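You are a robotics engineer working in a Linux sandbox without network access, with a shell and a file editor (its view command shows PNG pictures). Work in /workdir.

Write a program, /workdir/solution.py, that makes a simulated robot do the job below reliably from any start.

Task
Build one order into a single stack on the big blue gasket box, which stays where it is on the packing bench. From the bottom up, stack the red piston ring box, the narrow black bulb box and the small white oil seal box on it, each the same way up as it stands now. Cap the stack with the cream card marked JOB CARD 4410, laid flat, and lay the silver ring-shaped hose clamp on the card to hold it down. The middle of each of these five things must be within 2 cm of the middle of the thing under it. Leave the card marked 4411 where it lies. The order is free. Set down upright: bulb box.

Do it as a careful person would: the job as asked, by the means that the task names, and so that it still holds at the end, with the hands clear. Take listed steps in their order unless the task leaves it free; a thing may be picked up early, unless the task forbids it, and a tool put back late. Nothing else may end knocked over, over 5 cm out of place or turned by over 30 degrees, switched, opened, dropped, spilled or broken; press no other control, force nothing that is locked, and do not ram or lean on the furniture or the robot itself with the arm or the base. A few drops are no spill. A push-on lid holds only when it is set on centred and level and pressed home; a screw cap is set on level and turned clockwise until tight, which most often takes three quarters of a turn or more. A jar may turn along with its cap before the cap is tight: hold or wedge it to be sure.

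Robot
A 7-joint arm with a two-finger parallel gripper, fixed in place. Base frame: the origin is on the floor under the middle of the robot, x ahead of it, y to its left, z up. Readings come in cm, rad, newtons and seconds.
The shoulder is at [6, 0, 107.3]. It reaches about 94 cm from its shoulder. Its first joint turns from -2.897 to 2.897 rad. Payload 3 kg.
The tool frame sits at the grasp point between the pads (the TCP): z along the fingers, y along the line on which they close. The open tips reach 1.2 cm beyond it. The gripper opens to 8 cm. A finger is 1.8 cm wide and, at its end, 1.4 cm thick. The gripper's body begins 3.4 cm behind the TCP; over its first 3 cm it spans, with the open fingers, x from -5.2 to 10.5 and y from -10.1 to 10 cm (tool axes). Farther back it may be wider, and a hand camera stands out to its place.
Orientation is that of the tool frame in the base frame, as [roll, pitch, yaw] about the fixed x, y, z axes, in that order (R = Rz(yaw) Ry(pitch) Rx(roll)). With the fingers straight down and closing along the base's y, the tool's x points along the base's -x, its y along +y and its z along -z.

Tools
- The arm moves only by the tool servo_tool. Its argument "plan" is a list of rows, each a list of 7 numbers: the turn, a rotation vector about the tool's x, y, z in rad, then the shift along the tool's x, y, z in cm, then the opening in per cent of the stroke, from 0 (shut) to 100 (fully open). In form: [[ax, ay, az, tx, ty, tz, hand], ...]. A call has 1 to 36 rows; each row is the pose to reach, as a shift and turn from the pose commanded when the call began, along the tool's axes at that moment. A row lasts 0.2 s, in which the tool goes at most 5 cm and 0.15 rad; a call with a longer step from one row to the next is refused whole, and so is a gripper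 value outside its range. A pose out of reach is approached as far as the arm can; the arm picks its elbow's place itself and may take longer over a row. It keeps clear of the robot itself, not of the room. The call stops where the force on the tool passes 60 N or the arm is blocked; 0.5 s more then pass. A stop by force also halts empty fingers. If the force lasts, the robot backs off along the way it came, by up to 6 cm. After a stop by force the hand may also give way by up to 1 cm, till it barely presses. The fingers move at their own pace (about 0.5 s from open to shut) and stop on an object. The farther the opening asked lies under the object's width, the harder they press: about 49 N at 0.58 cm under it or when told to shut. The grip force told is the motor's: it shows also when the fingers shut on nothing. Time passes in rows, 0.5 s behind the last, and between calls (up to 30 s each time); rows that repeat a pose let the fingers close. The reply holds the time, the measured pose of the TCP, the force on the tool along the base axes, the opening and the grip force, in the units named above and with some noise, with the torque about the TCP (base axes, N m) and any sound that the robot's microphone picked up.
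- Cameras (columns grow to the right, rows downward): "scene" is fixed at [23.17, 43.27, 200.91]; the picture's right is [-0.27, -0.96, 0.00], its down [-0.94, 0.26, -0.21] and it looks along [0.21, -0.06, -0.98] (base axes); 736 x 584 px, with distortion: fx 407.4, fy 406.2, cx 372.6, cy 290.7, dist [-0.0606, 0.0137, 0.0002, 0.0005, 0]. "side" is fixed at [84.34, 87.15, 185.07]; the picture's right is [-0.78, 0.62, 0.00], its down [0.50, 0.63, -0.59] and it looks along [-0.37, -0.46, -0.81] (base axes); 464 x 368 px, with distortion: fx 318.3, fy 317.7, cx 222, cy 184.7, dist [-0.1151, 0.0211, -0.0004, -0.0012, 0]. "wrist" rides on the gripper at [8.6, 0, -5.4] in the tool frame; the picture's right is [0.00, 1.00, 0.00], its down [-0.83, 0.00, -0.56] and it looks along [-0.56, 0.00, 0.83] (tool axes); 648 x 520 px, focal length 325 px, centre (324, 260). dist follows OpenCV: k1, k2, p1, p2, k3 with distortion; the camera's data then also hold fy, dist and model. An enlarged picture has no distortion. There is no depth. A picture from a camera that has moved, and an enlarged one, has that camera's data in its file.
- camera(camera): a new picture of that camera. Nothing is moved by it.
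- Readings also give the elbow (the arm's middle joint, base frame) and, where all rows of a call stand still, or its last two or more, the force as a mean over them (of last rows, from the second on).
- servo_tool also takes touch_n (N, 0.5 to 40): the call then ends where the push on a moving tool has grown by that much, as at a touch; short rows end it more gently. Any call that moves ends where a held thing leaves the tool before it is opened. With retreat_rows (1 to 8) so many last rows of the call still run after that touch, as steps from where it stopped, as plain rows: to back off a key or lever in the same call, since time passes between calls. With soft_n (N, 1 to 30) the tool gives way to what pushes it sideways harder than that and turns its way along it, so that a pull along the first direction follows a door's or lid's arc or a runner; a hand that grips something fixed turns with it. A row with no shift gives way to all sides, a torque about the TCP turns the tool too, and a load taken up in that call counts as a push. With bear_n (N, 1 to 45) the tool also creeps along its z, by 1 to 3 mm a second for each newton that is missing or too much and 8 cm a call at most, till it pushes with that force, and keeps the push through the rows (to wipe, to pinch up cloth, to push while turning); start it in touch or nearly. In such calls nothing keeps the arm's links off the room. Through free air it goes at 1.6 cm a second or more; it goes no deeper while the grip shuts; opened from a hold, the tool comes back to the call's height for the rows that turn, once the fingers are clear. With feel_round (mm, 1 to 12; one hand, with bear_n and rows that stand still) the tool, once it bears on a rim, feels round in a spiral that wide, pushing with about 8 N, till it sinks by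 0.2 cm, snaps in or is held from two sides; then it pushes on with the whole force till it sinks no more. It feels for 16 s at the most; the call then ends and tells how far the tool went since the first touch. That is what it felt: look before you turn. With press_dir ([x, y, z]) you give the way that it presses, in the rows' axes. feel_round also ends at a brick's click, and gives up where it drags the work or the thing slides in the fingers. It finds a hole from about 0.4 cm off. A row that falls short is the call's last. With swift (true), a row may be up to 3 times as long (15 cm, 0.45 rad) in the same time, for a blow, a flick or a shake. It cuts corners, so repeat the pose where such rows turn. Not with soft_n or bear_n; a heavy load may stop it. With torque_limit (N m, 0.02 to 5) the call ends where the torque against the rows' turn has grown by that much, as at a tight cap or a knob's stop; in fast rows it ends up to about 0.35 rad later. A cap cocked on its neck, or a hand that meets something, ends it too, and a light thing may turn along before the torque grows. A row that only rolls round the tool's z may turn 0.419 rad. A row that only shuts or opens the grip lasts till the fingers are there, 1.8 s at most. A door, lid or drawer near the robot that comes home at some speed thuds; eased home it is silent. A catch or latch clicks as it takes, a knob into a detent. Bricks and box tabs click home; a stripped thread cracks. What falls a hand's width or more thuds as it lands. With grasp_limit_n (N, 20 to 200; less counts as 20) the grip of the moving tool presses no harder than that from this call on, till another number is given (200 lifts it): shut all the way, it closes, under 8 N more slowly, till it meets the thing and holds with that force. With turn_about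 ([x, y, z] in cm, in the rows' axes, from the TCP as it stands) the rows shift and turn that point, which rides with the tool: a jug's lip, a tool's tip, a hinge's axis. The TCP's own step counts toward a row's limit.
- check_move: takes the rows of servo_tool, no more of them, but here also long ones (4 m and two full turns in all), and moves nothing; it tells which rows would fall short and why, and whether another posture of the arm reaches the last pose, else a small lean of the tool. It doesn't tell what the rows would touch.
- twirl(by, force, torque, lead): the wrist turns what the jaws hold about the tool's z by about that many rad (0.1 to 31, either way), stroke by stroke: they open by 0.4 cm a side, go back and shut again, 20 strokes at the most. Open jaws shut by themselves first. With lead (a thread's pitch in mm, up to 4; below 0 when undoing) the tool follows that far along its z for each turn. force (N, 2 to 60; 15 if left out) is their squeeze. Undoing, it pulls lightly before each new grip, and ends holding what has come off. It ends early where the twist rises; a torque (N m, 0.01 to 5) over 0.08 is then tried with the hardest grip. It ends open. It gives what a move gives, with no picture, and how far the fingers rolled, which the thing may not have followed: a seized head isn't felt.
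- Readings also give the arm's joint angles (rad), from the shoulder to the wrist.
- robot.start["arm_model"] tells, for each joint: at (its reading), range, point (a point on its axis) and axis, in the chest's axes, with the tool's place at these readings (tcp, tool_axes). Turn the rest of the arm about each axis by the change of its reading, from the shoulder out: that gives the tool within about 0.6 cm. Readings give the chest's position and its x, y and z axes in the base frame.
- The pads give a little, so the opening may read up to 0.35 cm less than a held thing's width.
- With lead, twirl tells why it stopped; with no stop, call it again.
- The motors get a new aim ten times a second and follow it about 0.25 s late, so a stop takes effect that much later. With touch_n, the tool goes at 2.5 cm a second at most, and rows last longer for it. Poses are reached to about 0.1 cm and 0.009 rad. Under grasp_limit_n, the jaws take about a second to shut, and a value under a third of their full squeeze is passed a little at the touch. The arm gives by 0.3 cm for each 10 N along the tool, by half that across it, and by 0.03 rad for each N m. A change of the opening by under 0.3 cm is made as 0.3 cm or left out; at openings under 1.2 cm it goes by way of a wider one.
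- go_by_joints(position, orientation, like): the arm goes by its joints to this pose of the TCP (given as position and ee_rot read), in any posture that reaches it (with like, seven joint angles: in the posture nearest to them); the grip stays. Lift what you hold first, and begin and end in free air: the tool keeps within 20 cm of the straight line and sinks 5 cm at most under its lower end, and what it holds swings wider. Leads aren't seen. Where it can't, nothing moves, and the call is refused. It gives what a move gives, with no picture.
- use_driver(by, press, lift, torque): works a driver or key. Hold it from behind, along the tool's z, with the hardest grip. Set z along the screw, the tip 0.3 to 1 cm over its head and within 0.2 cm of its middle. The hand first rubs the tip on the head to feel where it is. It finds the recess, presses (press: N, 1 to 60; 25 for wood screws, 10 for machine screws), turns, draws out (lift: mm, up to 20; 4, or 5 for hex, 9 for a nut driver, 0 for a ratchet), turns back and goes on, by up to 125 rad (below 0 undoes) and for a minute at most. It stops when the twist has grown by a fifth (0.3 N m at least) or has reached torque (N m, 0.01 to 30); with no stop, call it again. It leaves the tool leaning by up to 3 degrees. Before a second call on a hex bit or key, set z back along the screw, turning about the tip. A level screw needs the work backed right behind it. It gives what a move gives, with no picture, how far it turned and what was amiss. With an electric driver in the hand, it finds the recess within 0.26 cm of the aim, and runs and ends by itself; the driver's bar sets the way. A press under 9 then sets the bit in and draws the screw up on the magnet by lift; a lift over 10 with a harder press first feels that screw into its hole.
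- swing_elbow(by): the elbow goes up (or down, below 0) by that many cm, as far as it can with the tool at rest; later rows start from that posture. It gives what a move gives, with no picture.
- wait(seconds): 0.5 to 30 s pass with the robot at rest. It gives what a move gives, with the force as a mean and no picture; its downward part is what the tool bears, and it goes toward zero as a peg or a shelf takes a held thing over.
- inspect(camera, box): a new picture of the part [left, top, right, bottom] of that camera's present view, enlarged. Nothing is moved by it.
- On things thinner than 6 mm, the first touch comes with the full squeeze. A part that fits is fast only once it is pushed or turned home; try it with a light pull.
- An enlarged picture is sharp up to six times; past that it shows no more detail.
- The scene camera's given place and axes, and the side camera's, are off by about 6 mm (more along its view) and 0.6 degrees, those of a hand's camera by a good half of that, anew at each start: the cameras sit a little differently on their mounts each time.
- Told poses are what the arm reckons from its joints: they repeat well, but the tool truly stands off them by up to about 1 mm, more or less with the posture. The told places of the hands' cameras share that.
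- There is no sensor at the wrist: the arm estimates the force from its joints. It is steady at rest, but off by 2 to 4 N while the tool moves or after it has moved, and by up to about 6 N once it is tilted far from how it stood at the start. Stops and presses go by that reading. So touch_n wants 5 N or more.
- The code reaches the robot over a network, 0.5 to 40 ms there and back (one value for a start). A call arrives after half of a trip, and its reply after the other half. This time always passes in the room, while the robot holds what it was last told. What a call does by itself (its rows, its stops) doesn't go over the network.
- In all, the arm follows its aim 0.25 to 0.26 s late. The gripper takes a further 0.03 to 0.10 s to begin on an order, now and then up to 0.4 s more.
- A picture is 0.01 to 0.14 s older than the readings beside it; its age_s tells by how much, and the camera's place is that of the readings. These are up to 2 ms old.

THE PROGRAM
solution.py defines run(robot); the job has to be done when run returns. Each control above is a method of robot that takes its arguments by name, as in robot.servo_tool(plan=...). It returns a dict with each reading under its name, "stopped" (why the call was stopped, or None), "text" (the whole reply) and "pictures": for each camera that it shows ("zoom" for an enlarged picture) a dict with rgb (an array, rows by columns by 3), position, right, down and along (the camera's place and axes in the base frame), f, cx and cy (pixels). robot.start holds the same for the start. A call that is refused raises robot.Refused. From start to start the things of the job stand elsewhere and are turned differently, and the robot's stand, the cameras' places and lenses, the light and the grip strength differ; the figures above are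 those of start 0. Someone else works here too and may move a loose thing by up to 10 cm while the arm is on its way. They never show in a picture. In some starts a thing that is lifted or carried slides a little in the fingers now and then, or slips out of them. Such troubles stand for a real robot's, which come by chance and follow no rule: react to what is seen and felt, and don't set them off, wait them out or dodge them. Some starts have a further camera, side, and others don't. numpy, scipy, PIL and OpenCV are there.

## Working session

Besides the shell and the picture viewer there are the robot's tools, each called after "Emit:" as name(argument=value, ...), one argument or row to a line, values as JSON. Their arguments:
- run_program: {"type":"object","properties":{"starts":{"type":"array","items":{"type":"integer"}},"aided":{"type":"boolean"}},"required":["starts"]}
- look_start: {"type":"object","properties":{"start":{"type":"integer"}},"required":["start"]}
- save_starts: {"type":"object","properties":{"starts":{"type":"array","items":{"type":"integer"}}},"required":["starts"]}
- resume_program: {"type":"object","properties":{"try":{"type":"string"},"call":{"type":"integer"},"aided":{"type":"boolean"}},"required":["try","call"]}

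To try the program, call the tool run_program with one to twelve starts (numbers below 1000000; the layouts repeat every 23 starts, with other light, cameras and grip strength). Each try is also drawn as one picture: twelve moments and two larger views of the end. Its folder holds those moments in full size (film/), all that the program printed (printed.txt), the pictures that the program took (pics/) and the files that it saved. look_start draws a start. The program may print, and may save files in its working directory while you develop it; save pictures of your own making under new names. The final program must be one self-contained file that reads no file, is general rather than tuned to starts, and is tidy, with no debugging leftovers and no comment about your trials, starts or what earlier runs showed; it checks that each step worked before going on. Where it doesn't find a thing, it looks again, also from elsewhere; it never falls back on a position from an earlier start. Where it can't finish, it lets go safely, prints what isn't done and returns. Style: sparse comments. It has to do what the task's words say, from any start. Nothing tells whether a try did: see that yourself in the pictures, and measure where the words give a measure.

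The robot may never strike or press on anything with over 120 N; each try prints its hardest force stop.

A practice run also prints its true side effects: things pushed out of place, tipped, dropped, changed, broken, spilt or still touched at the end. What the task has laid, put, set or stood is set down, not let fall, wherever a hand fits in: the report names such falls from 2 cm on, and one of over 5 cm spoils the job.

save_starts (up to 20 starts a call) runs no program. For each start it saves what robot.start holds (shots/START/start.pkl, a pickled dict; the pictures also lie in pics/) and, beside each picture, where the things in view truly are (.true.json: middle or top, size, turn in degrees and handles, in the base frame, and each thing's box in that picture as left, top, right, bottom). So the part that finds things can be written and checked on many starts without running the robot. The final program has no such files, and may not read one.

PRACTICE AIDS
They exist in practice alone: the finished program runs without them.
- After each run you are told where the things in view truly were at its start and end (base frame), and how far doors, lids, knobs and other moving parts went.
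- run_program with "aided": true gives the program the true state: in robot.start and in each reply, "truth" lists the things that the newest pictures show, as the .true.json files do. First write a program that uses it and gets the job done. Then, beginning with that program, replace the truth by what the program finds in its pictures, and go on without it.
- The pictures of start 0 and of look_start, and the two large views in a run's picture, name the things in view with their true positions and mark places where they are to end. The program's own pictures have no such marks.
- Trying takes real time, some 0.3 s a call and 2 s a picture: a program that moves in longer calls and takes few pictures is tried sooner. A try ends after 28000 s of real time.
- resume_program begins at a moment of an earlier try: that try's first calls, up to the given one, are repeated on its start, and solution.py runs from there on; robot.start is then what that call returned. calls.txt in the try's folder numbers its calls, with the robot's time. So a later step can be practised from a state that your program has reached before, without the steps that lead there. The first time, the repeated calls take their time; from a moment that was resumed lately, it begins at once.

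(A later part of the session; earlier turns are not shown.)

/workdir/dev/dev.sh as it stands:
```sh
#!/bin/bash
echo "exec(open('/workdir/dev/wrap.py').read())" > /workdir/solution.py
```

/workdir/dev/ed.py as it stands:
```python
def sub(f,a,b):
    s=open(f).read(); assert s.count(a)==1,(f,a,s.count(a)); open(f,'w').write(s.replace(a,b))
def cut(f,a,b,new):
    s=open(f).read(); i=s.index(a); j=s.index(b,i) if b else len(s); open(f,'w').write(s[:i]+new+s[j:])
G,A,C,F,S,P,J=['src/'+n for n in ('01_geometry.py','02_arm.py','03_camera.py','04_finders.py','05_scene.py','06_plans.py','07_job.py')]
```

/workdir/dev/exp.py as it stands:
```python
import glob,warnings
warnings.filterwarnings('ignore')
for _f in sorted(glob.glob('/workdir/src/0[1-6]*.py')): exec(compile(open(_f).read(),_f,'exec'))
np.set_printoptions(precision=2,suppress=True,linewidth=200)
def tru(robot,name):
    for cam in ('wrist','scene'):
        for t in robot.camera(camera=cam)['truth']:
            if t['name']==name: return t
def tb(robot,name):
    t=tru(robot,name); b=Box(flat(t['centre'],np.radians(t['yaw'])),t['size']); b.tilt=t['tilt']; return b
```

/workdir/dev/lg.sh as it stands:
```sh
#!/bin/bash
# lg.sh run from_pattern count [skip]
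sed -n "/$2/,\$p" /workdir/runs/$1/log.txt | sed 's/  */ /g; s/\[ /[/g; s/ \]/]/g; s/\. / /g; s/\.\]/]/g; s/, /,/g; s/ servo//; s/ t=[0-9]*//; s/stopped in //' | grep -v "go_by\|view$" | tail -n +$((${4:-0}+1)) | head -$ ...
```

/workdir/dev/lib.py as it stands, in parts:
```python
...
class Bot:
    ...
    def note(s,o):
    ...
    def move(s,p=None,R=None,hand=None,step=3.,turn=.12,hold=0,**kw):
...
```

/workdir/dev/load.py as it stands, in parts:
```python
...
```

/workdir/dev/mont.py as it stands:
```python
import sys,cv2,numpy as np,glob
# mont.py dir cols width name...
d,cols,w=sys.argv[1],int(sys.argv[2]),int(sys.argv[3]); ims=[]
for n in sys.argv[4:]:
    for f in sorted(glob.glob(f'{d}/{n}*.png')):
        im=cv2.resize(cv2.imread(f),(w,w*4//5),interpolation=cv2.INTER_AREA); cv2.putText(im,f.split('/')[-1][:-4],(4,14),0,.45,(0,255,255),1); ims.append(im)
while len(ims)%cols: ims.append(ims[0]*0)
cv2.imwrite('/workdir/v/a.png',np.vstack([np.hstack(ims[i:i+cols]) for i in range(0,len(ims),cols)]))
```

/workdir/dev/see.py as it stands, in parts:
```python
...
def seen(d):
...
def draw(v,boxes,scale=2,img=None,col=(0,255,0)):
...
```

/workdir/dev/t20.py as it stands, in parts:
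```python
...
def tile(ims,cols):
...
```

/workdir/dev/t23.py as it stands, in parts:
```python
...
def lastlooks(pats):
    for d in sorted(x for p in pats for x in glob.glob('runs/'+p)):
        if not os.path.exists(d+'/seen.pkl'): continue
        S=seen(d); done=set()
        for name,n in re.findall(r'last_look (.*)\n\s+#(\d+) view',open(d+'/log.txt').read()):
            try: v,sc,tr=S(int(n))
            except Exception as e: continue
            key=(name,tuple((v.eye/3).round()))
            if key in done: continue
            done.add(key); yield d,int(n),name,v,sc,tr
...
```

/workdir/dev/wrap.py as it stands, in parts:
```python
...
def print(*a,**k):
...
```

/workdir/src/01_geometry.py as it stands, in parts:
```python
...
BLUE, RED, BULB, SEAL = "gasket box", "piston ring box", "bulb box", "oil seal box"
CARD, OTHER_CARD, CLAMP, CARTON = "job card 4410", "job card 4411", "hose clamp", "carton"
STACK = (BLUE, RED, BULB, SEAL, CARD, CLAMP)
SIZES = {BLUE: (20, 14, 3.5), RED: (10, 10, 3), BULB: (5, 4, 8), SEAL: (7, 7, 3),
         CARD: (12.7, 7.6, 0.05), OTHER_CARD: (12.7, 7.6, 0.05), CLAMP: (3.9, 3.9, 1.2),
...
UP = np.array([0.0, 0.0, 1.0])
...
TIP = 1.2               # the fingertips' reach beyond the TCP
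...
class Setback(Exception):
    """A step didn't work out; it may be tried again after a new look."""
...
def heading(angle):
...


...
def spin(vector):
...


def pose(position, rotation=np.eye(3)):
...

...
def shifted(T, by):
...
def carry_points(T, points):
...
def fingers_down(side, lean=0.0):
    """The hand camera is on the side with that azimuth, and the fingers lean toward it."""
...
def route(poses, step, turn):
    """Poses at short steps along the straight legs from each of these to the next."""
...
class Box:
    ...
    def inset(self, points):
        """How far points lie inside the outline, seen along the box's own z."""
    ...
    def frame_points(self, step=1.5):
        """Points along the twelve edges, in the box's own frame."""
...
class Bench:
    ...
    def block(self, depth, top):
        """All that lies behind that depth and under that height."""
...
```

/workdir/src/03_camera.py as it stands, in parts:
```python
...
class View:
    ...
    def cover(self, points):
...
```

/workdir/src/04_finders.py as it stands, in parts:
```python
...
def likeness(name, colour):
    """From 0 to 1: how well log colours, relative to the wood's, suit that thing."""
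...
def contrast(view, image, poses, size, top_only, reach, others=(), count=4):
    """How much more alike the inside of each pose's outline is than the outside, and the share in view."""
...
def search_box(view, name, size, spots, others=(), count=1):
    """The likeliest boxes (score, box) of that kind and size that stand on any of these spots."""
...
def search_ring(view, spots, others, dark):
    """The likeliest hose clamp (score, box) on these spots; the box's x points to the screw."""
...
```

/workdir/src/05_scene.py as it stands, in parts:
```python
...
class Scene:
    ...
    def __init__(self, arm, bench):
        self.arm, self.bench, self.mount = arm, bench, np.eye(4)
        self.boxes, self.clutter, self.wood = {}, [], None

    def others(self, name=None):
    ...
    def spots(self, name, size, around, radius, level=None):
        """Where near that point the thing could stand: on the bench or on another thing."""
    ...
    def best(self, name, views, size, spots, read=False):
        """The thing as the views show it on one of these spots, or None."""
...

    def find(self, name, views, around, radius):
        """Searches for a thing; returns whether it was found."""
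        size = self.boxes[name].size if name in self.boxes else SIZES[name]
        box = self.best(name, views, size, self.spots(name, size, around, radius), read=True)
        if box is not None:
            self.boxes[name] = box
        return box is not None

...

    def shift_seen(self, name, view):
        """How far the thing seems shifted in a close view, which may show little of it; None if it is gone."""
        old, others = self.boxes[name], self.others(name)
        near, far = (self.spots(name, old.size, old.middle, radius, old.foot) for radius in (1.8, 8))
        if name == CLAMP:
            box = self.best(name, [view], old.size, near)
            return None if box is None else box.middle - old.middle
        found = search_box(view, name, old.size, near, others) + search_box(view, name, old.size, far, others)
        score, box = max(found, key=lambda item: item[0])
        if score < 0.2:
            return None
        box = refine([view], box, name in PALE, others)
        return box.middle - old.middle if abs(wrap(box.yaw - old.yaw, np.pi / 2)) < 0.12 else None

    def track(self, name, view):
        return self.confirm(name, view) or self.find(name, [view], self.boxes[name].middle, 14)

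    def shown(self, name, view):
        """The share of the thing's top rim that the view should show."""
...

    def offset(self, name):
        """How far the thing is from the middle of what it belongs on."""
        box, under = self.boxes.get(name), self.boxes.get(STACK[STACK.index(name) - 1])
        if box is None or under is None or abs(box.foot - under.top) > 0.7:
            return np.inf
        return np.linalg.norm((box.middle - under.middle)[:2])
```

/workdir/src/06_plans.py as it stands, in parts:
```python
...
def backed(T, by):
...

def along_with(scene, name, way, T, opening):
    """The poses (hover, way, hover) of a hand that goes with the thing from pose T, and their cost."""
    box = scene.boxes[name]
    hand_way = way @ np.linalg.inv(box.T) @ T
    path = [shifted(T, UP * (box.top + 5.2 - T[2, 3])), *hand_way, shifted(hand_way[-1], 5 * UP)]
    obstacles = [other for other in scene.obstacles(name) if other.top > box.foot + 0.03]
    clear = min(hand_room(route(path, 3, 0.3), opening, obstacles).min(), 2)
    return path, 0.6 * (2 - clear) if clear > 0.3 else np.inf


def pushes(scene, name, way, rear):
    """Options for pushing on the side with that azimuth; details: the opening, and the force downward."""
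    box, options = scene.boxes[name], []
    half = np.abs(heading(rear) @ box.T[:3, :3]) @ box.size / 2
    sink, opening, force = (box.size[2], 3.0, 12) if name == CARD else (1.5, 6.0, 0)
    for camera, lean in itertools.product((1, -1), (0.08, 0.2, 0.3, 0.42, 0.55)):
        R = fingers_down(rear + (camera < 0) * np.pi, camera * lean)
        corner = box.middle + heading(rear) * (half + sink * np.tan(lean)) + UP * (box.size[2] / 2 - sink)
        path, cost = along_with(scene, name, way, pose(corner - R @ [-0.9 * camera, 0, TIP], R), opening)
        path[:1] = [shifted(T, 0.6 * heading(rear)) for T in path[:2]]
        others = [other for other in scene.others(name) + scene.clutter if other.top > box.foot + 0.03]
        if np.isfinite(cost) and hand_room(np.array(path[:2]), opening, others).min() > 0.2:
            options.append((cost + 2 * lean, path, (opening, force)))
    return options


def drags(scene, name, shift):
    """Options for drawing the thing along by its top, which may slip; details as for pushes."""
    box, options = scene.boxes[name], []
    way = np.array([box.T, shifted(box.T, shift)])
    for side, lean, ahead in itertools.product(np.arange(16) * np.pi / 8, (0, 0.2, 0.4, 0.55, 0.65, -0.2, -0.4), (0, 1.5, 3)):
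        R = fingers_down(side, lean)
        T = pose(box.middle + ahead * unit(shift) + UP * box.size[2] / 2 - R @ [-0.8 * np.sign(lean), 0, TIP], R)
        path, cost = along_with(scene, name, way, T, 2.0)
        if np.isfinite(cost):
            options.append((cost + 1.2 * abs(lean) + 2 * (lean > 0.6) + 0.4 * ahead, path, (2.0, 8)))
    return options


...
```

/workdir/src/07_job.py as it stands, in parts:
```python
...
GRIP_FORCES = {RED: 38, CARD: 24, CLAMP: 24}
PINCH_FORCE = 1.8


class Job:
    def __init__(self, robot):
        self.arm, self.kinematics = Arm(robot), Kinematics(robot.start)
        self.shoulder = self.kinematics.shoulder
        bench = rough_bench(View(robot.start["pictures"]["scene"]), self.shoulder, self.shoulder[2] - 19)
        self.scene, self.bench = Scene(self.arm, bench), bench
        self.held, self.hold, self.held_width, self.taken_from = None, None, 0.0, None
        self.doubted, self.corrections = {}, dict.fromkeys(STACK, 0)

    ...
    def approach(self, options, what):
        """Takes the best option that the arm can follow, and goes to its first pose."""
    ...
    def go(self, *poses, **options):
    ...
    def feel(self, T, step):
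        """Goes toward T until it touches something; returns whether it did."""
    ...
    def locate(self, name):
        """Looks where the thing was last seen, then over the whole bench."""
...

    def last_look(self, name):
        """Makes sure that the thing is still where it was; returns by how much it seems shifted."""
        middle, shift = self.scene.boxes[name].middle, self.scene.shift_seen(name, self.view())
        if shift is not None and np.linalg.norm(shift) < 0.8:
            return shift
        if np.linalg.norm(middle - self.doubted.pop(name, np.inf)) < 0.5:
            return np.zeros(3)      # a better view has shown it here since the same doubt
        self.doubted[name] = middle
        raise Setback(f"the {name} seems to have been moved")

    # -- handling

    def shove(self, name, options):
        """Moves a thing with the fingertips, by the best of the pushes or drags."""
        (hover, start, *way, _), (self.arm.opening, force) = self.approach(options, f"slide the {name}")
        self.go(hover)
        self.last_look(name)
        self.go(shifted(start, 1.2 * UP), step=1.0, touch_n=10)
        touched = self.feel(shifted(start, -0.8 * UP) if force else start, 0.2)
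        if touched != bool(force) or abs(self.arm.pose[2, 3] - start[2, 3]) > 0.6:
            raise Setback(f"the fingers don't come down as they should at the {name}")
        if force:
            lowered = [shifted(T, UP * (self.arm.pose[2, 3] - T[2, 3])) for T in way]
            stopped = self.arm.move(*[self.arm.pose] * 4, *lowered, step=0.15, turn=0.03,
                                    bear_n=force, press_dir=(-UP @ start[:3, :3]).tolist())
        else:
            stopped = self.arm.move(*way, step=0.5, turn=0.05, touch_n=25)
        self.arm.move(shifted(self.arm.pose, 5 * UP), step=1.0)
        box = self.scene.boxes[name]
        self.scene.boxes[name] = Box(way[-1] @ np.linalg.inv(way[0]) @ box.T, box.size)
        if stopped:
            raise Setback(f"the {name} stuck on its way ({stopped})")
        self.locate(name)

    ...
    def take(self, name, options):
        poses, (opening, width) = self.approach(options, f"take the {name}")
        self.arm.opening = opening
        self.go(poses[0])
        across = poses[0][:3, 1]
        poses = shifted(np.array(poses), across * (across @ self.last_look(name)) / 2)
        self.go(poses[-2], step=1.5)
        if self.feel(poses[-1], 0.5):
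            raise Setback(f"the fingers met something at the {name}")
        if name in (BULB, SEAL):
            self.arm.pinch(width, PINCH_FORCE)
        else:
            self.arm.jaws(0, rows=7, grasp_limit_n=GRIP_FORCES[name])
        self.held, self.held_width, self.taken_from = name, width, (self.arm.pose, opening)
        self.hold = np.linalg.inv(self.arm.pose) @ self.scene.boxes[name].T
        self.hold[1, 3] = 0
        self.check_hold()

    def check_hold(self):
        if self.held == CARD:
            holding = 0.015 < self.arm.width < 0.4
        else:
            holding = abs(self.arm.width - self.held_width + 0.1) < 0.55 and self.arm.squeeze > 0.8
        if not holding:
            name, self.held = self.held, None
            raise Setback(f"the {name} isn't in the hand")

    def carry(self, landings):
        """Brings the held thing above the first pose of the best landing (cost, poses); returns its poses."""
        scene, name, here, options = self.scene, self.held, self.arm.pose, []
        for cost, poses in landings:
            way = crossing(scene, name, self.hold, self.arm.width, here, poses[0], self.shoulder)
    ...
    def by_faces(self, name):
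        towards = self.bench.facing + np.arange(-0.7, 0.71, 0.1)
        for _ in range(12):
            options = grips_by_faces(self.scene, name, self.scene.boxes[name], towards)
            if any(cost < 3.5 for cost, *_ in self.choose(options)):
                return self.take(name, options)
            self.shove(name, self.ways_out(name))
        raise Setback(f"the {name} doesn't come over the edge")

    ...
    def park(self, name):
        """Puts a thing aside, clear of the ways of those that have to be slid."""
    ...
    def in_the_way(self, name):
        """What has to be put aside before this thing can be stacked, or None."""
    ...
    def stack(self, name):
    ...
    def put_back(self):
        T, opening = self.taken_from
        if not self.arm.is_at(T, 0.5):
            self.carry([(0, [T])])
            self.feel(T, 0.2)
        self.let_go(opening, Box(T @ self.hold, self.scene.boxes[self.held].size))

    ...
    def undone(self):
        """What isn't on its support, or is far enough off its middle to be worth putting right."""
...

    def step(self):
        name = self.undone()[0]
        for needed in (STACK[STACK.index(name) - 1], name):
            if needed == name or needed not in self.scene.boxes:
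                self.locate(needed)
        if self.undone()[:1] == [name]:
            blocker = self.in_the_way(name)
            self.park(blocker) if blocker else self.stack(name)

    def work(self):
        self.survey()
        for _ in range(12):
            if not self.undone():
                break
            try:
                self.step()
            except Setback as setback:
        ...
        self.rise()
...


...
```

```bash
cd /workdir && dev/lg.sh 037_start78 "stack pist" 52 | cut -c1-140; echo; dev/lg.sh 037_start73 "stack bulb" 16 7| cut -c1-70; python dev/mont.py runs/037_start83/film 3 500 '0[3-5]'; ls runs/037_start83/film
```

```text
stack piston ring box
 choose 26 -> 24 cost 0.64 (least 0.05) q [-0.36 0.47 0.24 2.1 2.01 1.19 -1.11] 0.3s
 choose 14 -> 10 cost 0.83 (least 0.13) q [-0.32 0.69 0.09 1.73 1.7 1.39 -0.86] 0.2s
shove piston ring box
 choose 100 -> 40 cost 1.74 (least 0.80) q [0.21 0.61 0.09 0.94 0.03 1.59 -1.5] 0.9s
 #32 n=8 p=[80.3 21.87 97.05] F=[-1 1 1] w=5.98 g=0 T[81.7,15.6,90.5] y-167 t0 
last_look piston ring box
 #34 n=6 p=[80.26 21.92 93.01] F=[-1 -0 0] w=5.98 g=0 T[81.7,15.6,90.5] y-167 t0 touch=10 
 #35 n=8 p=[80.24 21.88 91.81] F=[-0 -1 1] w=5.98 g=0 T[81.7,15.6,90.5] y-167 t0 touch=6 
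 #36 n=23 p=[83.75 15.57 91.72] F=[-1 0 0] w=5.98 g=0 T[80.7,10.2,90.5] y157 t0 touch=25 
 #37 n=7 p=[83.72 15.58 96.74] F=[-0 1 1] w=5.98 g=0 T[80.7,10.2,90.5] y157 t0 
locate piston ring box
 #38 n=9 p=[78.37 14.61 117.07] F=[-1 -0 -1] w=5.98 g=0 T[80.7,10.2,90.5] y157 t0 
 choose 28 -> 21 cost 0.61 (least 0.01) q [-0.32 0.72 0.08 1.68 1.65 1.43 -0.83] 0.2s
take piston ring box
 choose 28 -> 13 cost 0.63 (least 0.01) q [-0.35 0.33 0.12 1.59 1.6 1.39 -0.36] 0.2s
 #45 n=11 p=[77.08 1.45 96.57] F=[1 -4 3] w=6.60 g=0 T[80.7,10.2,90.5] y157 t0 
last_look piston ring box
 #47 n=5 p=[76.99 1.53 90.63] F=[0 -5 4] w=6.60 g=0 T[80.7,10.2,90.5] y157 t0 
 #48 n=11 p=[79.01 6 90.66] F=[1 -5 4] w=6.60 g=0 T[80.7,10.2,90.5] y157 t0 touch=6 
 #49 n=7 p=[79.01 5.99 90.65] F=[0 -5 4] w=2.92 g=28 T[80.7,10.2,90.6] y157 t1 grasp=38 
carry
 choose 9 -> 7 cost 0.60 (least 0.24) q [-0.3 0.87 0.16 1.57 1.66 1.34 -0.9] 0.1s
 #51 n=5 p=[78.94 6.05 94.64] F=[0 -4 3] w=3.29 g=28 T[80.8,10.5,92.8] y156 t27 
 #52 n=22 p=[55.91 39.41 101.94] F=[1 -1 2] w=3.27 g=28 T[56.9,42.0,97.6] y157 t63 
 #54 n=21 p=[55.89 39.38 101.89] F=[-0 -1 4] w=3.27 g=28 T[56.9,42.0,97.5] y157 t63 touch=6 STOP row 4: touch
 #55 n=21 p=[55.89 39.39 101.88] F=[0 -2 4] w=3.27 g=28 T[56.9,42.0,97.5] y157 t62 touch=6 STOP row 3: touch
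let_go
 #56 n=5 p=[55.97 39.42 101.85] F=[1 -1 3] w=7.96 g=0 T[56.4,40.8,97.1] y157 t46 
 #57 n=34 p=[55.27 37.98 96.6] F=[-0 -0 1] w=7.96 g=0 T[55.4,38.6,95.4] y156 t17 
 #58 n=3 p=[54.05 35.3 101.82] F=[-0 0 1] w=7.96 g=0 T[54.5,36.1,94.0] y153 t0 
locate piston ring box
 #59 n=8 p=[54.06 35.33 121.39] F=[-1 -0 2] w=7.96 g=0 T[54.5,36.1,94.0] y153 t0 
 SEE piston ring box NONE truth ([54.5,36.1,94.0],153.0,0)
locate piston ring box
stack piston ring box
centre piston ring box
shove piston ring box
 choose 346 -> 24 cost 0.29 (least 0.16) q [0.62 -0.01 -0.02 1.81 -0.04 1.41 -0.48] 0.1s
 #70 n=7 p=[51.47 30.25 100.66] F=[0 1 1] w=5.96 g=0 T[54.5,36.1,94.0] y153 t0 
last_look piston ring box
 #72 n=6 p=[51.52 30.28 96.47] F=[0 0 1] w=5.96 g=0 T[54.5,36.1,94.0] y153 t0 touch=10 
 #73 n=8 p=[51.6 30.31 95.25] F=[-1 0 0] w=5.96 g=0 T[54.5,36.1,94.0] y153 t0 touch=6 
 #74 n=15 p=[54.47 35.9 95.27] F=[-1 -0 -0] w=5.96 g=0 T[57.1,41.2,94.0] y152 t0 touch=25 
 #75 n=7 p=[54.43 35.9 100.3] F=[-2 0 -1] w=5.96 g=0 T[57.1,41.2,94.0] y152 t0 
locate piston ring box
 #76 n=7 p=[54.52 35.91 117] F=[0 -1 0] w=5.96 g=0 T[57.1,41.2,94.0] y152 t0 
locate bulb box
stack bulb box
take bulb box
 choose 14 -> 8 cost 1.63 (least 0.24) q [1.41 0.65 -0.16 1.03 -0.59 1.28 -1.77] 0.1s
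 #87 n=7 p=[37.71 75.3 101.38] F=[-0 1 5] w=7.25 g=0 T[42.4,75.5,93.0] y92 t0 

 #73 n=3 p=[38.57 49.9 94.64] F=[-2 -0 0] w=5.89 g=0 T[38.5,50.0,92.6]
 #74 n=2 p=[38.58 49.85 94.63] F=[-2 -0 0] w=5.60 g=0 T[38.5,50.0,92.6
 #75 n=2 p=[38.58 49.85 94.63] F=[-2 -0 0] w=5.89 g=0 T[38.5,50.0,92.6
 #76 n=2 p=[38.58 49.85 94.63] F=[-2 -0 0] w=5.60 g=0 T[38.5,50.0,92.6
 #77 n=2 p=[38.58 49.85 94.63] F=[-2 -0 0] w=5.89 g=0 T[38.5,50.0,92.6
 #78 n=2 p=[38.58 49.85 94.63] F=[-2 -0 0] w=5.60 g=0 T[38.5,50.0,92.6
 #79 n=2 p=[38.58 49.85 94.63] F=[-2 -0 0] w=5.89 g=0 T[38.5,50.0,92.6
 #80 n=2 p=[38.58 49.85 94.63] F=[-2 -0 0] w=5.60 g=0 T[38.5,50.0,92.6
 #81 n=2 p=[38.58 49.85 94.63] F=[-2 -0 0] w=5.89 g=0 T[38.5,50.0,92.6
 #82 n=2 p=[38.58 49.85 94.63] F=[-1 -0 0] w=5.60 g=0 T[38.5,50.0,92.6
 #83 n=2 p=[38.58 49.85 94.63] F=[-1 -0 0] w=5.89 g=0 T[38.5,50.0,92.6
 #84 n=2 p=[38.58 49.85 94.63] F=[-2 -0 0] w=5.60 g=0 T[38.5,50.0,92.6
 #85 n=2 p=[38.58 49.85 94.63] F=[-1 -0 0] w=5.89 g=0 T[38.5,50.0,92.6
 #86 n=2 p=[38.58 49.85 94.63] F=[-1 -0 0] w=5.60 g=0 T[38.5,50.0,92.6
 #87 n=2 p=[38.58 49.85 94.63] F=[-1 -0 0] w=5.89 g=0 T[38.5,50.0,92.6
 #88 n=2 p=[38.58 49.85 94.63] F=[-2 -0 0] w=5.60 g=0 T[38.5,50.0,92.6
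00_0s.png
01_21s.png
02_52s.png
03_62s.png
04_80s.png
05_99s.png
06_120s.png
07_143s.png
08_172s.png
09_192s.png
10_225s.png
11_262s.png
```

```bash
cd /workdir && python - <<'E'
exec(open('dev/ed.py').read())
sub(A,'''        begin = width + 0.6
        self.jaws(begin + 0.4, grasp_limit_n=20)
        for _ in range(40):
            here = self.width
            if not -0.03 < here - begin < 0.075:
                self.jaws(begin + 0.02 if here - begin > 0.27 else max(begin + 0.32, here + 0.3), rows=2)
                continue
            self.jaws(here - 0.22)
            begin = here - 0.1
''','''        self.jaws(width + 1.0, grasp_limit_n=20)
        begin, misses = self.width - 0.4, 0
        for _ in range(50):
            here = self.width
            if not -0.03 < here - begin < 0.075:
                aim = begin + (0.02, -0.02, 0.05)[misses // 2 % 3]
                self.jaws(aim if here - begin > 0.27 else max(begin + 0.32, here + 0.3), rows=2)
                misses += 1
                continue
            self.jaws(here - 0.22)
            begin, misses = here - 0.1, 0
''')
sub(P,'''    sink, opening, force = (box.size[2], 3.0, 12) if name == CARD else (1.5, 6.0, 0)
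''','''    opening, force = (3.0, 12) if name == CARD else (6.0, 0)
    others = [other for other in scene.others() + scene.clutter if other.top > box.foot + 0.03]
''')
sub(P,'''        R = fingers_down(rear + (camera < 0) * np.pi, camera * lean)
''','''        R, sink = fingers_down(rear + (camera < 0) * np.pi, camera * lean), min(box.size[2], 1.6 - lean)
''')
sub(P,'''        others = [other for other in scene.others(name) + scene.clutter if other.top > box.foot + 0.03]
        if np.isfinite(cost) and hand_room(np.array(path[:2]), opening, others).min() > 0.2:
''','''        if np.isfinite(cost) and hand_room(np.array(path[:2]), opening, others).min() > 0.3:
''')
sub(P,'''    clear = min(hand_room(route(path, 3, 0.3), opening, obstacles).min(), 2)
''','''    clear = min(hand_room(route(path, 3, 0.3), opening, obstacles).min(), 2,
                hand_room(T, opening, [box, scene.bench.block(0, 0)], fingers=False))
''')
sub(A,'''def hand_room(poses, width, boxes):
    balls = hand_balls(width)
''','''def hand_room(poses, width, boxes, fingers=True):
    balls = hand_balls(width)
    balls = balls[fingers | (balls[:, 2] < -3.4)]
''')
E
cat > /tmp/a.py <<'E'
__name__='x'
exec(open('/workdir/dev/t23.py').read())
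ims=[]
for d,n,name,v,sc,tr in lastlooks(['037*']):
    s=sc.shift_seen(name,v)
    if s is None or np.linalg.norm(s)>.35:
        b=sc.boxes[name]; print(d,n,name,s)
        if name!=CLAMP: print([(round(s,2),x.middle-b.middle) for r in (1.8,8) for s,x in search_box(v,name,b.size,sc.spots(name,b.size,b.middle,r,b.foot),sc.others(name))])
        else: print([(round(s,2),x.middle-b.middle) for dk in (0,1) for s,x in search_ring(v,sc.spots(name,b.size,b.middle,1.8,b.foot),sc.others(name),dk)])
        ims.append(cv2.resize(draw(v,[b],1),None,fx=.66,fy=.66,interpolation=cv2.INTER_AREA))
tile(ims,3)
E
python /tmp/a.py | sed 's/np.float64//g'
cat > solution.py <<'E'
exec(open('/workdir/dev/exp.py').read())
def run(robot):
    arm=Arm(robot); arm.opening=0; T=arm.pose
    def show(tag):
        t=([t for t in arm.reading.get('truth',[]) if t['name']=='piston ring box'] or [tru(robot,'piston ring box')])[0]
        print(tag,f"d {(np.array(t['centre'])-arm.pose[:3,3])@arm.pose[:3,2]:.2f} t{t['tilt']} w {arm.width} g {arm.squeeze} Fz {arm.reading['force'][2]}",end=' | ')
    for k,(deep,lim) in enumerate(((0,38),(0,38),(0,200),(.4,38),(.8,38))):
        if k:
            red=tb(robot,'piston ring box'); T=shifted(T,T[:3,2]*((red.middle-T[:3,3])@T[:3,2]-4.5+deep)); arm.move(T); arm.jaws(0,rows=7,grasp_limit_n=lim)
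        show('grip')
        for h in (1,4): arm.move(shifted(T,h*UP),step=1.); show(h)
        arm.move(T,step=.5); arm.jaws(6.6,rows=4); print()
E
```

```text
runs/037_start74 153 hose clamp None
[((0.35), array([-1.66, -1.93,  0.  ])), ((0.33), array([ 1.13, -0.8 ,  0.  ]))]
runs/037_start76 173 job card 4410 None
[((0.11), array([ 0.54, -0.78,  0.  ])), ((0.11), array([-0.51,  0.54,  0.  ]))]
runs/037_start83 33 piston ring box None
[((0.15), array([2.05, 0.62, 0.  ])), ((0.14), array([1.8, 0.6, 0. ]))]
runs/037_start83 140 piston ring box None
[((0.13), array([1.97, 0.67, 0.  ])), ((0.14), array([1.8, 0.6, 0. ]))]
runs/037_start85 183 job card 4410 None
[((0.11), array([2.69, 1.88, 0.  ])), ((0.05), array([ 0.56, -2.52,  0.  ]))]
```

View /workdir/v/a.png

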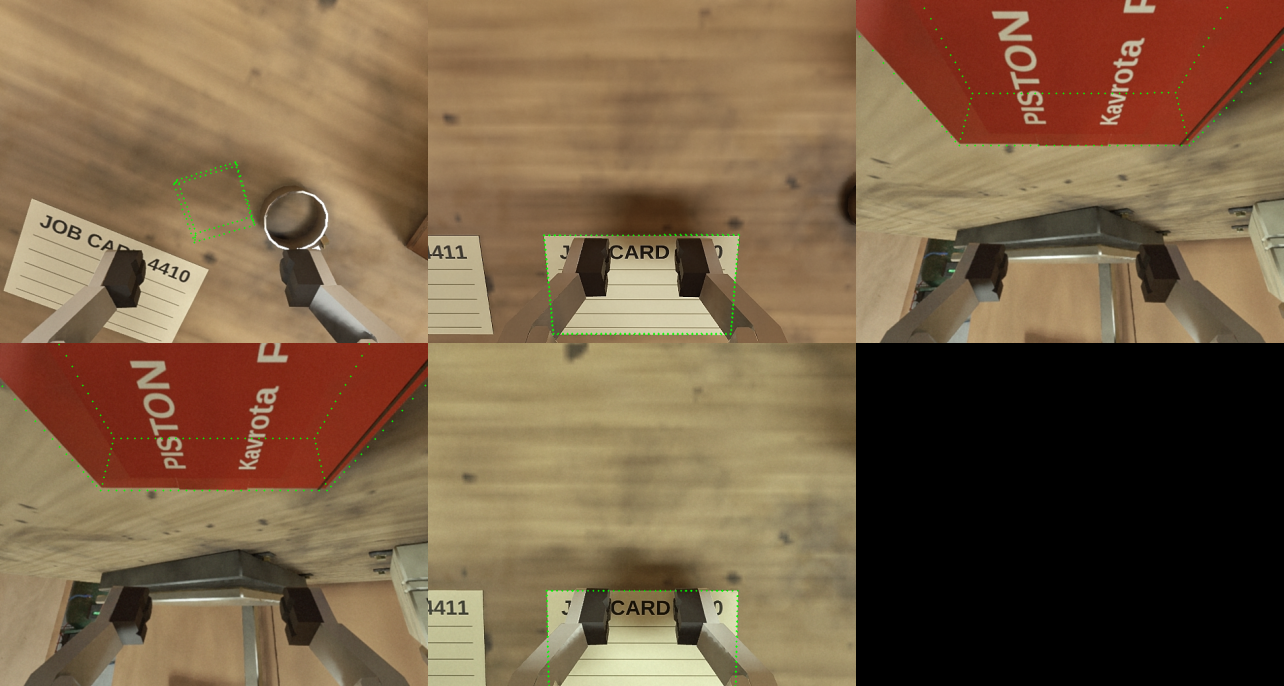

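Emit:
resume_program(
  try="037_start78",
  call=49,
  aided=true,
)

```text
start 78: the program ran to its end; ended at 142 s after 32 calls; force stops 1, the hardest at 88 N; side effects: ring box is still touched; picture: runs/038_start78/film.png
truly, at the start (base frame, cm): piston ring box middle [81.7, 15.6, 90.5], turned -167.0 degrees; gasket set box middle [56.7, 41.4, 90.7], turned 11.0 degrees; bulb box middle [42.4, 75.5, 93.0], turned 92.0 degrees; oil seal box middle [36.8, 54.0, 90.5], turned 27.0 degrees; job card middle [27.1, 75.3, 89.0], turned -41.0 degrees; hose clamp middle [17.3, 68.8, 89.6], turned -118.0 degrees
truly, at the end (base frame, cm): piston ring box middle [82.0, 13.4, 91.3], turned 157.0 degrees; gasket set box middle [56.7, 41.4, 90.7], turned 11.0 degrees; bulb box middle [42.4, 75.5, 93.0], turned 92.0 degrees; oil seal box middle [36.8, 54.0, 90.5], turned 27.0 degrees; job card middle [27.1, 75.3, 89.0], turned -41.0 degrees; hose clamp middle [17.3, 68.8, 89.6], turned -118.0 degrees; label printer print button middle [102.7, 38.1, 98.8], slid to -0.0 (shut 0.0, open 0.6)
truly, parts that move: packing bench top centre drawer slides from 0 (shut) to 400 (open) mm: 0 at the start, 0 to 0 on the way, 0 at the end; label printer print button slides from 0 (shut) to 6 (open) mm: -0 at the start, -0 to -0 on the way, -0 at the end; label printer lid turns from 0 (shut) to 95 (open) degrees: -0 at the start, -0 to -0 on the way, -0 at the end; packing bench middle centre drawer slides from 0 (shut) to 400 (open) mm: 0 at the start, 0 to 0 on the way, 0 at the end; packing bench top right drawer slides from 0 (shut) to 400 (open) mm: 0 at the start, 0 to 0 on the way, 0 at the end
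grip d 4.52 t1 w 2.92 g 27.7 Fz 3.9 | 1 d 4.58 t2 w 2.92 g 28.2 Fz 1.4 | 4 d 4.84 t23 w 3.29 g 28.0 Fz 2.2 | 
grip d 4.55 t0 w 2.92 g 28.2 Fz 3.7 | 1 d 4.58 t0 w 2.92 g 28.2 Fz 1.4 | 4 d 4.51 t0 w 2.92 g 28.0 Fz 2.3 | 
grip d 4.58 t1 w 2.92 g 28.4 Fz 4.7 | 1 d 4.58 t1 w 2.92 g 27.9 Fz 2.1 | 4 d 4.59 t1 w 2.92 g 27.6 Fz 2.0 | 
grip d 4.44 t3 w 2.94 g 27.6 Fz 21.6 | 1 d 4.43 t2 w 2.97 g 27.9 Fz -1.3 | 4 d 4.45 t4 w 2.94 g 27.9 Fz 2.7 | 
grip d 4.96 t15 w 3.15 g 27.6 Fz 3.6 | 1 d 5.16 t10 w 3.04 g 24.5 Fz 9.4 | 4 d 5.20 t11 w 3.04 g 24.0 Fz 2.7 |
```

```bash
cd /workdir
python - <<'E'
exec(open('dev/ed.py').read())
cut(P,'def along_with','def drags','''def along_with(scene, name, way, T, opening, run_up=0):
    """The poses (view, hover, start, way, hover) of a hand that goes with the thing from pose T, and their cost."""
    box = scene.boxes[name]
    hand_way, start = way @ np.linalg.inv(box.T) @ T, shifted(T, run_up)
    view = backed(pose([*box.middle[:2], box.top], T[:3, :3]), 8)
    path = [view, shifted(start, UP * (box.top + 3.2 - T[2, 3])), start, *hand_way, shifted(hand_way[-1], 5 * UP)]
    obstacles = [other for other in scene.obstacles(name) if other.top > box.foot + 0.03]
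    clear = min(hand_room(route(path, 3, 0.3), opening, obstacles).min(), 2,
                hand_room(np.array([start, T]), opening, [box, scene.bench.block(0, 0)], fingers=False).min())
    return path, 0.6 * (2 - clear) if clear > 0.3 else np.inf


def pushes(scene, name, way, rear):
    """Options for pushing on the side with that azimuth; details: the opening, and the force downward."""
    box, options = scene.boxes[name], []
    half = np.abs(heading(rear) @ box.T[:3, :3]) @ box.size / 2
    opening, force = (3.0, 12) if name == CARD else (6.0, 0)
    for camera, lean in itertools.product((1, -1), (0.08, 0.2, 0.3, 0.42, 0.55)):
        R, sink = fingers_down(rear + (camera < 0) * np.pi, camera * lean), min(box.size[2], 1.6 - lean)
        corner = box.middle + heading(rear) * (half + sink * np.tan(lean)) + UP * (box.size[2] / 2 - sink)
        T = pose(corner - R @ [-0.9 * camera, 0, TIP], R)
        path, cost = along_with(scene, name, way, T, opening, 0.6 * heading(rear))
        if np.isfinite(cost):
            options.append((cost + 2 * lean, path, (opening, force)))
    return options


''')
sub(J,'''        (hover, start, *way, _), (self.arm.opening, force) = self.approach(options, f"slide the {name}")
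        self.go(hover)
        self.last_look(name)
        self.go(shifted(start, 1.2 * UP), step=1.0, touch_n=10)
''','''        (view, hover, start, *way, _), (self.arm.opening, force) = self.approach(options, f"slide the {name}")
        self.go(view)
        self.last_look(name)
        self.go(hover, shifted(start, 1.2 * UP), step=1.0, touch_n=10)
''')
sub(J,'''        self.hold[1, 3] = 0
''','''        self.hold[1, 3], self.gripped = 0, self.arm.width
''')
sub(J,'''        self.held, self.hold, self.held_width, self.taken_from = None, None, 0.0, None
''','''        self.held, self.hold, self.held_width, self.gripped, self.taken_from = None, None, 0.0, 0.0, None
''')
sub(J,'''            raise Setback(f"the {name} isn't in the hand")
''','''            raise Setback(f"the {name} isn't in the hand")
        if self.held == RED and self.arm.width > self.gripped + 0.1:      # drooping, it wedges the jaws open
            droop = 1.25 * (self.arm.width - self.gripped) * np.sign(self.arm.pose[2, 1])
            self.hold, self.gripped = pose(np.zeros(3), spin([droop, 0, 0])) @ self.hold, np.inf
            raise Setback(f"the {RED} droops in the fingers")
''')
sub(J,'''            self.feel(T, 0.2)
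        self.let_go''','''            self.arm.move(T, step=0.2, touch_n=25 if self.held == RED else 6)
        self.let_go''')
E
cat > /tmp/a.py <<'E'
__name__='x'
exec(open('/workdir/dev/t23.py').read())
ims=[]
for d in sorted(glob.glob('runs/037*')):
    S=seen(d); cur=None; inc=False
    for l in open(d+'/log.txt'):
        if l.startswith('stack'): cur=l[6:].strip()
        if l.startswith('park'): cur=None
        if not l.startswith(' '): inc=l.startswith('carry')
        if inc and cur and l.endswith('view\n'):
            n=int(l.split('#')[1].split()[0]); v,sc,tr=S(n); h=sc.boxes[cur]
            v.cover(carry_points(h.T, h.frame_points(9) * (1 + 1.5 / h.size)))
            below=STACK[:STACK.index(cur)]
            print(d[-2:],cur[:6],*[f"{b[:4]} {sc.shown(b,v):.2f} {None if (s:=sc.shift_seen(b,v)) is None else round(np.linalg.norm(s),1)}" for b in below],sep=' | ')
            if d[-2:] in('73','84'): ims.append(cv2.resize(draw(v,[sc.boxes[b] for b in below],1,draw(v,[h],1,col=(255,0,255))),None,fx=.55,fy=.55,interpolation=cv2.INTER_AREA))
tile(ims,5)
E
python /tmp/a.py
```

```text
73 | piston | gask 0.15 None
73 | bulb b | gask 0.52 0.1 | pist 0.56 0.0
73 | oil se | gask 0.56 0.0 | pist 0.53 0.0 | bulb 0.00 None
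73 | job ca | gask 0.17 None | pist 0.12 None | bulb 0.00 None | oil  0.25 5.7
73 | hose c | gask 0.48 0.1 | pist 0.34 0.1 | bulb 0.00 None | oil  0.12 None | job  0.63 0.0
74 | piston | gask 0.33 0.1
74 | bulb b | gask 0.73 0.3 | pist 0.56 0.1
74 | oil se | gask 0.50 0.1 | pist 0.59 0.1 | bulb 0.00 None
74 | job ca | gask 0.10 None | pist 0.19 None | bulb 0.00 None | oil  0.12 None
74 | hose c | gask 0.27 None | pist 0.16 None | bulb 0.00 None | oil  0.12 None | job  0.53 0.0
76 | piston | gask 0.10 None
76 | bulb b | gask 0.46 0.0 | pist 0.56 0.0
76 | oil se | gask 0.56 0.0 | pist 0.59 0.0 | bulb 0.00 None
76 | job ca | gask 0.31 None | pist 0.22 None | bulb 0.00 None | oil  0.08 None
76 | hose c | gask 0.29 None | pist 0.19 None | bulb 0.00 None | oil  0.12 None | job  0.67 0.0
78 | piston | gask 0.12 None
78 | bulb b | gask 0.42 0.0 | pist 0.34 0.0
78 | oil se | gask 0.44 0.1 | pist 0.53 0.0 | bulb 0.00 None
78 | job ca | gask 0.12 None | pist 0.28 None | bulb 0.00 2.7 | oil  0.12 10.7
78 | hose c | gask 0.48 0.1 | pist 0.34 0.0 | bulb 0.00 None | oil  0.12 None | job  0.67 0.0
79 | piston | gask 0.33 6.1
79 | bulb b | gask 0.63 0.0 | pist 0.62 0.0
79 | oil se | gask 0.46 0.1 | pist 0.38 0.1 | bulb 0.00 None
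79 | job ca | gask 0.12 None | pist 0.06 None | bulb 0.00 0.1 | oil  0.21 None
79 | hose c | gask 0.52 0.1 | pist 0.34 0.0 | bulb 0.00 None | oil  0.12 None | job  0.63 0.0
84 | piston | gask 0.35 None
84 | bulb b | gask 0.58 0.1 | pist 0.62 0.0
84 | oil se | gask 0.60 0.2 | pist 0.56 0.0 | bulb 0.00 None
84 | job ca | gask 0.13 None | pist 0.28 None | bulb 0.00 0.6 | oil  0.12 None
84 | hose c | gask 0.27 None | pist 0.00 None | bulb 0.00 None | oil  0.12 None | job  0.43 0.0
85 | piston | gask 0.35 7.8
85 | bulb b | gask 0.54 0.1 | pist 0.62 0.1
85 | oil se | gask 0.60 0.0 | pist 0.56 0.1 | bulb 0.00 None
85 | job ca | gask 0.29 None | pist 0.38 None | bulb 0.00 1.1 | oil  0.12 None
85 | hose c | gask 0.46 0.1 | pist 0.34 0.1 | bulb 0.00 None | oil  0.12 None | job  0.67 0.0
```

View /workdir/v/a.png

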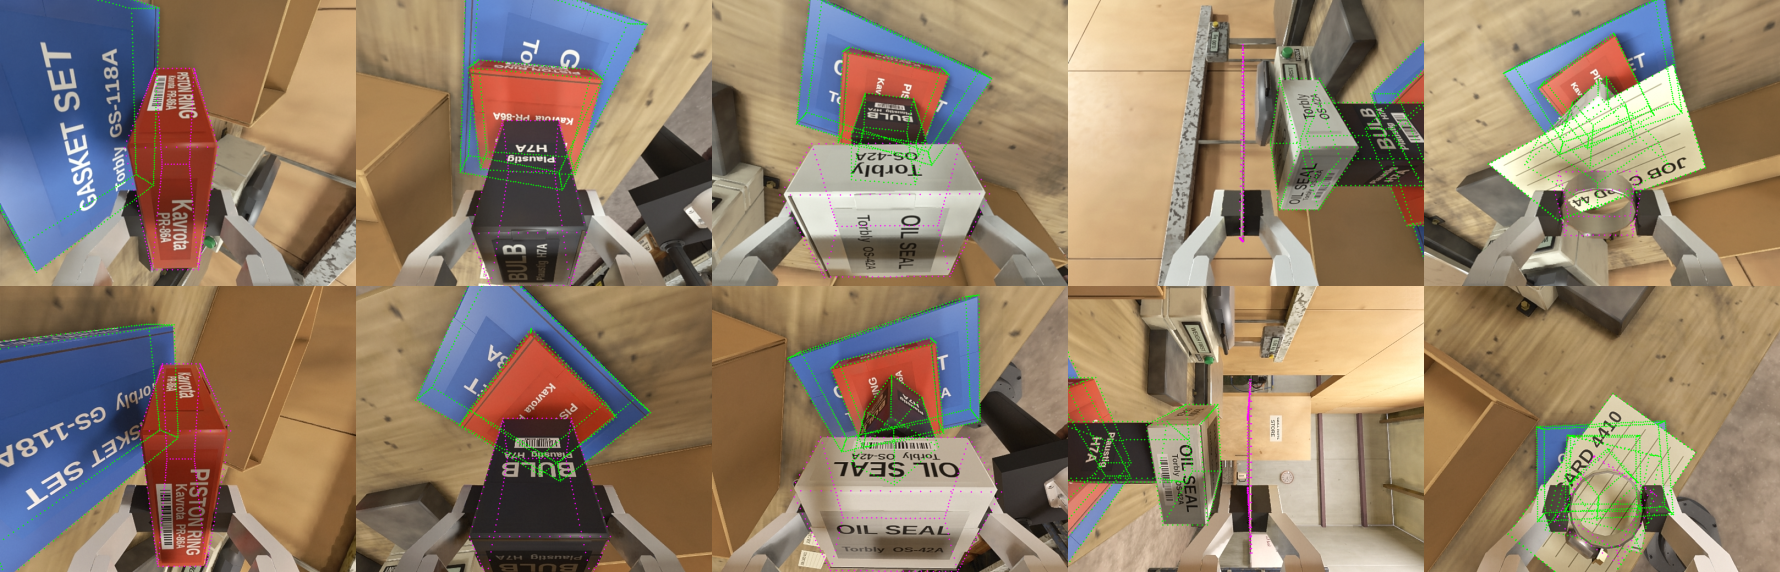

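```bash
cd /workdir && cat > dev/t25.py <<'E'
__name__='x'
exec(open('/workdir/dev/t23.py').read())
def heldviews(pats):
  for d in sorted(x for p in pats for x in glob.glob('runs/'+p)):
    S=seen(d); cur=None; inc=False
    for l in open(d+'/log.txt'):
        if l.startswith('stack'): cur=l[6:].strip()
        if l.startswith('park') or l.startswith('put_back'): cur=None
        if not l.startswith(' ') and not l.startswith('last_look'): inc=l.startswith('carry')
        if inc and cur and l.endswith('view\n'):
            n=int(l.split('#')[1].split()[0]); v,sc,tr=S(n); h=sc.boxes[cur]
            v.cover(carry_points(h.T, h.frame_points(9) * (1 + 1.5 / h.size)))
            yield d,n,cur,v,sc,tr
E
cat > /tmp/a.py <<'E'
exec(open('/workdir/dev/t25.py').read())
R={}
for d,n,cur,v,sc,tr in heldviews(['037*']):
    for b in [STACK[STACK.index(cur)-1]]+[BULB]*(cur==CARD):
        box=sc.boxes[b]; im=likeness(b,v.image-v.wood).astype(np.float32)
        sh=np.r_[[np.zeros(3)],*[r*heading(np.arange(8)*np.pi/4) for r in (2,4,8)]]
        s,share=contrast(v,im,shifted(box.T,sh),box.size,False,.6,sc.others(b),16)
        R.setdefault((cur[:5],b[:5]),[]).append([s[0],share[0],np.median(s[1:9]),np.median(s[9:17]),s[1:].max()])
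for k,r in R.items(): print(k); print(np.array(r).T)
E
python /tmp/a.py
```

```text
('pisto', 'gaske')
[[ 1.    0.91  0.86  1.    1.    1.    0.91]
 [ 0.11  0.28  0.16  0.16  0.3   0.31  0.29]
 [ 0.    0.02  0.    0.    0.    0.01  0.03]
 [ 0.    0.04  0.    0.    0.    0.   -0.  ]
 [ 0.88  0.86  1.    1.    0.91  0.96  0.33]]
('bulb ', 'pisto')
[[ 0.9   0.63  0.97  1.    0.92  0.99  0.98]
 [ 0.55  0.54  0.57  0.31  0.6   0.64  0.63]
 [ 0.05  0.06  0.08  0.03  0.03  0.16  0.08]
 [-0.    0.04  0.    0.   -0.03  0.   -0.  ]
 [ 0.58  0.25  0.31  0.44  0.36  0.29  0.27]]
('oil s', 'bulb ')
[[ 0.31  0.53  0.21  0.22  0.    0.15  0.11]
 [ 0.37  0.4   0.34  0.36  0.    0.36  0.38]
 [ 0.09  0.06  0.13  0.03  0.    0.06  0.03]
 [ 0.    0.03 -0.03  0.    0.   -0.01  0.02]
 [ 0.3   0.22  0.27  0.23  0.03  0.87  0.47]]
('job c', 'oil s')
[[ 0.07 -0.01  0.06  0.01  0.1   0.   -0.08]
 [ 0.88  0.77  0.76  0.57  0.91  0.75  0.76]
 [-0.12 -0.01 -0.01  0.01  0.03 -0.01 -0.07]
 [ 0.02  0.   -0.04 -0.01 -0.04 -0.02 -0.04]
 [ 0.06  0.04  0.06  0.07  0.06  0.04  0.02]]
('job c', 'bulb ')
[[ 0.77  0.79  0.99  0.6   0.84  0.98  0.7 ]
 [ 0.41  0.42  0.38  0.39  0.38  0.45  0.47]
 [ 0.07 -0.04 -0.07  0.    0.02 -0.02  0.03]
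 [ 0.03 -0.01 -0.08 -0.03  0.02 -0.   -0.02]
 [ 0.44  0.78  0.65  0.49  0.4   0.8   0.48]]
('hose ', 'job c')
[[ 0.35  0.96  0.45  0.73  0.91  1.    0.95]
 [ 0.67  0.47  0.71  0.68  0.67  0.33  0.69]
 [-0.02  0.09  0.03  0.13  0.1   0.09  0.1 ]
 [ 0.01  0.07  0.06 -0.01  0.    0.06  0.02]
 [ 0.26  0.84  0.35  0.28  0.3   1.    0.47]]
```

```bash
cd /workdir && python - <<'E'
exec(open('dev/ed.py').read())
sub(S,'''    def track(self, name, view):
        return self.confirm(name, view) or self.find(name, [view], self.boxes[name].middle, 14)
''','''    def borne_out(self, name, view):
        """Whether the few edges that a close view shows of the thing are where they should be."""
        box, image = self.boxes[name], likeness(name, view.image - view.wood).astype(np.float32)
        score, share = contrast(view, image, box.T[None], box.size, False, 0.6, self.others(name), 16)
        return score[0] > 0.2 or share[0] < 0.06

    def track(self, name, view):
        self.lost.add(name)
        return self.confirm(name, view) or self.find(name, [view], self.boxes[name].middle, 14)
''')
sub(S,'''        self.boxes, self.clutter, self.wood = {}, [], None
''','''        self.boxes, self.lost, self.clutter, self.wood = {}, set(STACK), [], None
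''')
cut(S,'    def find(self','    def shift_seen','''    def note(self, name, box):
        if box is not None:
            self.boxes[name] = box
            self.lost.discard(name)
        return box is not None

    def find(self, name, views, around, radius):
        """Searches for a thing; returns whether it was found."""
        size = self.boxes[name].size if name in self.boxes else SIZES[name]
        return self.note(name, self.best(name, views, size, self.spots(name, size, around, radius), read=True))

    def confirm(self, name, view):
        """Measures a thing anew; returns whether it is seen about where it was."""
        old = self.boxes[name]
        return self.note(name, self.best(name, [view], old.size, self.spots(name, old.size, old.middle, 1.8, old.foot)))

''')
cut(S,'    def offset',None,'''    def offset(self, name):
        """How far the thing is from the middle of what it belongs on."""
        if self.lost & {name, SUPPORT[name]}:
            return np.inf
        box, under = self.boxes[name], self.boxes[SUPPORT[name]]
        return np.linalg.norm((box.middle - under.middle)[:2]) if abs(box.foot - under.top) < 0.7 < box.foot - self.bench.z else np.inf
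''')
sub(G,'''SIZES = {''','''SUPPORT = dict(zip(STACK[1:], STACK))
SIZES = {''')
s=open(J).read().replace('STACK[STACK.index(name) - 1]','SUPPORT[name]'); open(J,'w').write(s)
cut(J,'    def last_look','    # -- handling','''    def doubt(self, name):
        """Breaks off for a better look, unless that has already shown the thing to be here."""
        middle = self.scene.boxes[name].middle
        if np.linalg.norm(middle - self.doubted.pop(name, np.inf)) > 0.5:
            self.doubted[name] = middle
            self.scene.lost.add(name)
            raise Setback(f"the {name} seems to have been moved")

    def last_look(self, name):
        """Makes sure that the thing is still where it was; returns by how much it seems shifted."""
        shift = self.scene.shift_seen(name, self.view())
        if shift is not None and np.linalg.norm(shift) < 0.8:
            return shift
        self.doubt(name)
        return np.zeros(3)

''')
sub(J,'''                self.view()
                return poses[count:]''','''                witness = WITNESS[name]
                if scene.boxes[witness].inset((poses[count] @ self.hold)[:3, 3]) > 0 and not scene.borne_out(witness, self.view()):
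                    self.doubt(SUPPORT[name])
                return poses[count:]''')
sub(J,'''PINCH_FORCE = 1.8
''','''PINCH_FORCE = 1.8
WITNESS = {RED: BLUE, BULB: RED, SEAL: RED, CARD: BULB, CLAMP: CARD}    # what shows of the stack past a held thing
''')
sub(J,'''            name, self.held = self.held, None
''','''            name, self.held = self.held, None
            self.scene.lost |= {name, SUPPORT[name]}
''')
cut(J,'    def step(self','    def work','''    def step(self):
        name = self.undone()[0]
        if SUPPORT[name] in self.scene.lost:
            self.locate(SUPPORT[name])
        self.locate(name)
        if self.undone()[:1] == [name]:
            blocker = self.in_the_way(name)
            self.park(blocker) if blocker else self.stack(name)

''')
sub(J,'for _ in range(12):\n            if not self.undone','for _ in range(16):\n            if not self.undone')
E
dev/dev.sh; python dev/t21.py | awk 'NR==1||NR==8||NR==11||(NR>14&&NR<18)||/NONE/'
```

```text
0 | pist 3.3 (6.0, 0) l0.42 n10 1s | job  3.0 (3.0, 12) l0.42 n11 6s
7 | pist 7.9 (2.0, 8) l0.4 n7 3s | job  2.9 (3.0, 12) l0.3 n11 5s
10 | pist 9.0 (2.0, 8) l0.4 n7 5s | park | job  2.4 (3.0, 12) l0.2 n11 5s
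14 | pist 4.2 (6.0, 0) l0.55 n10 1s | job  4.9 (3.0, 12) l0.55 n11 6s
15 | pist 8.5 (2.0, 8) l0.55 n7 7s | job  2.3 (3.0, 12) l0.2 n11 5s
16 | pist 7.6 (2.0, 8) l0.4 n7 5s | park | job  3.4 (3.0, 12) l0.55 n11 5s
```

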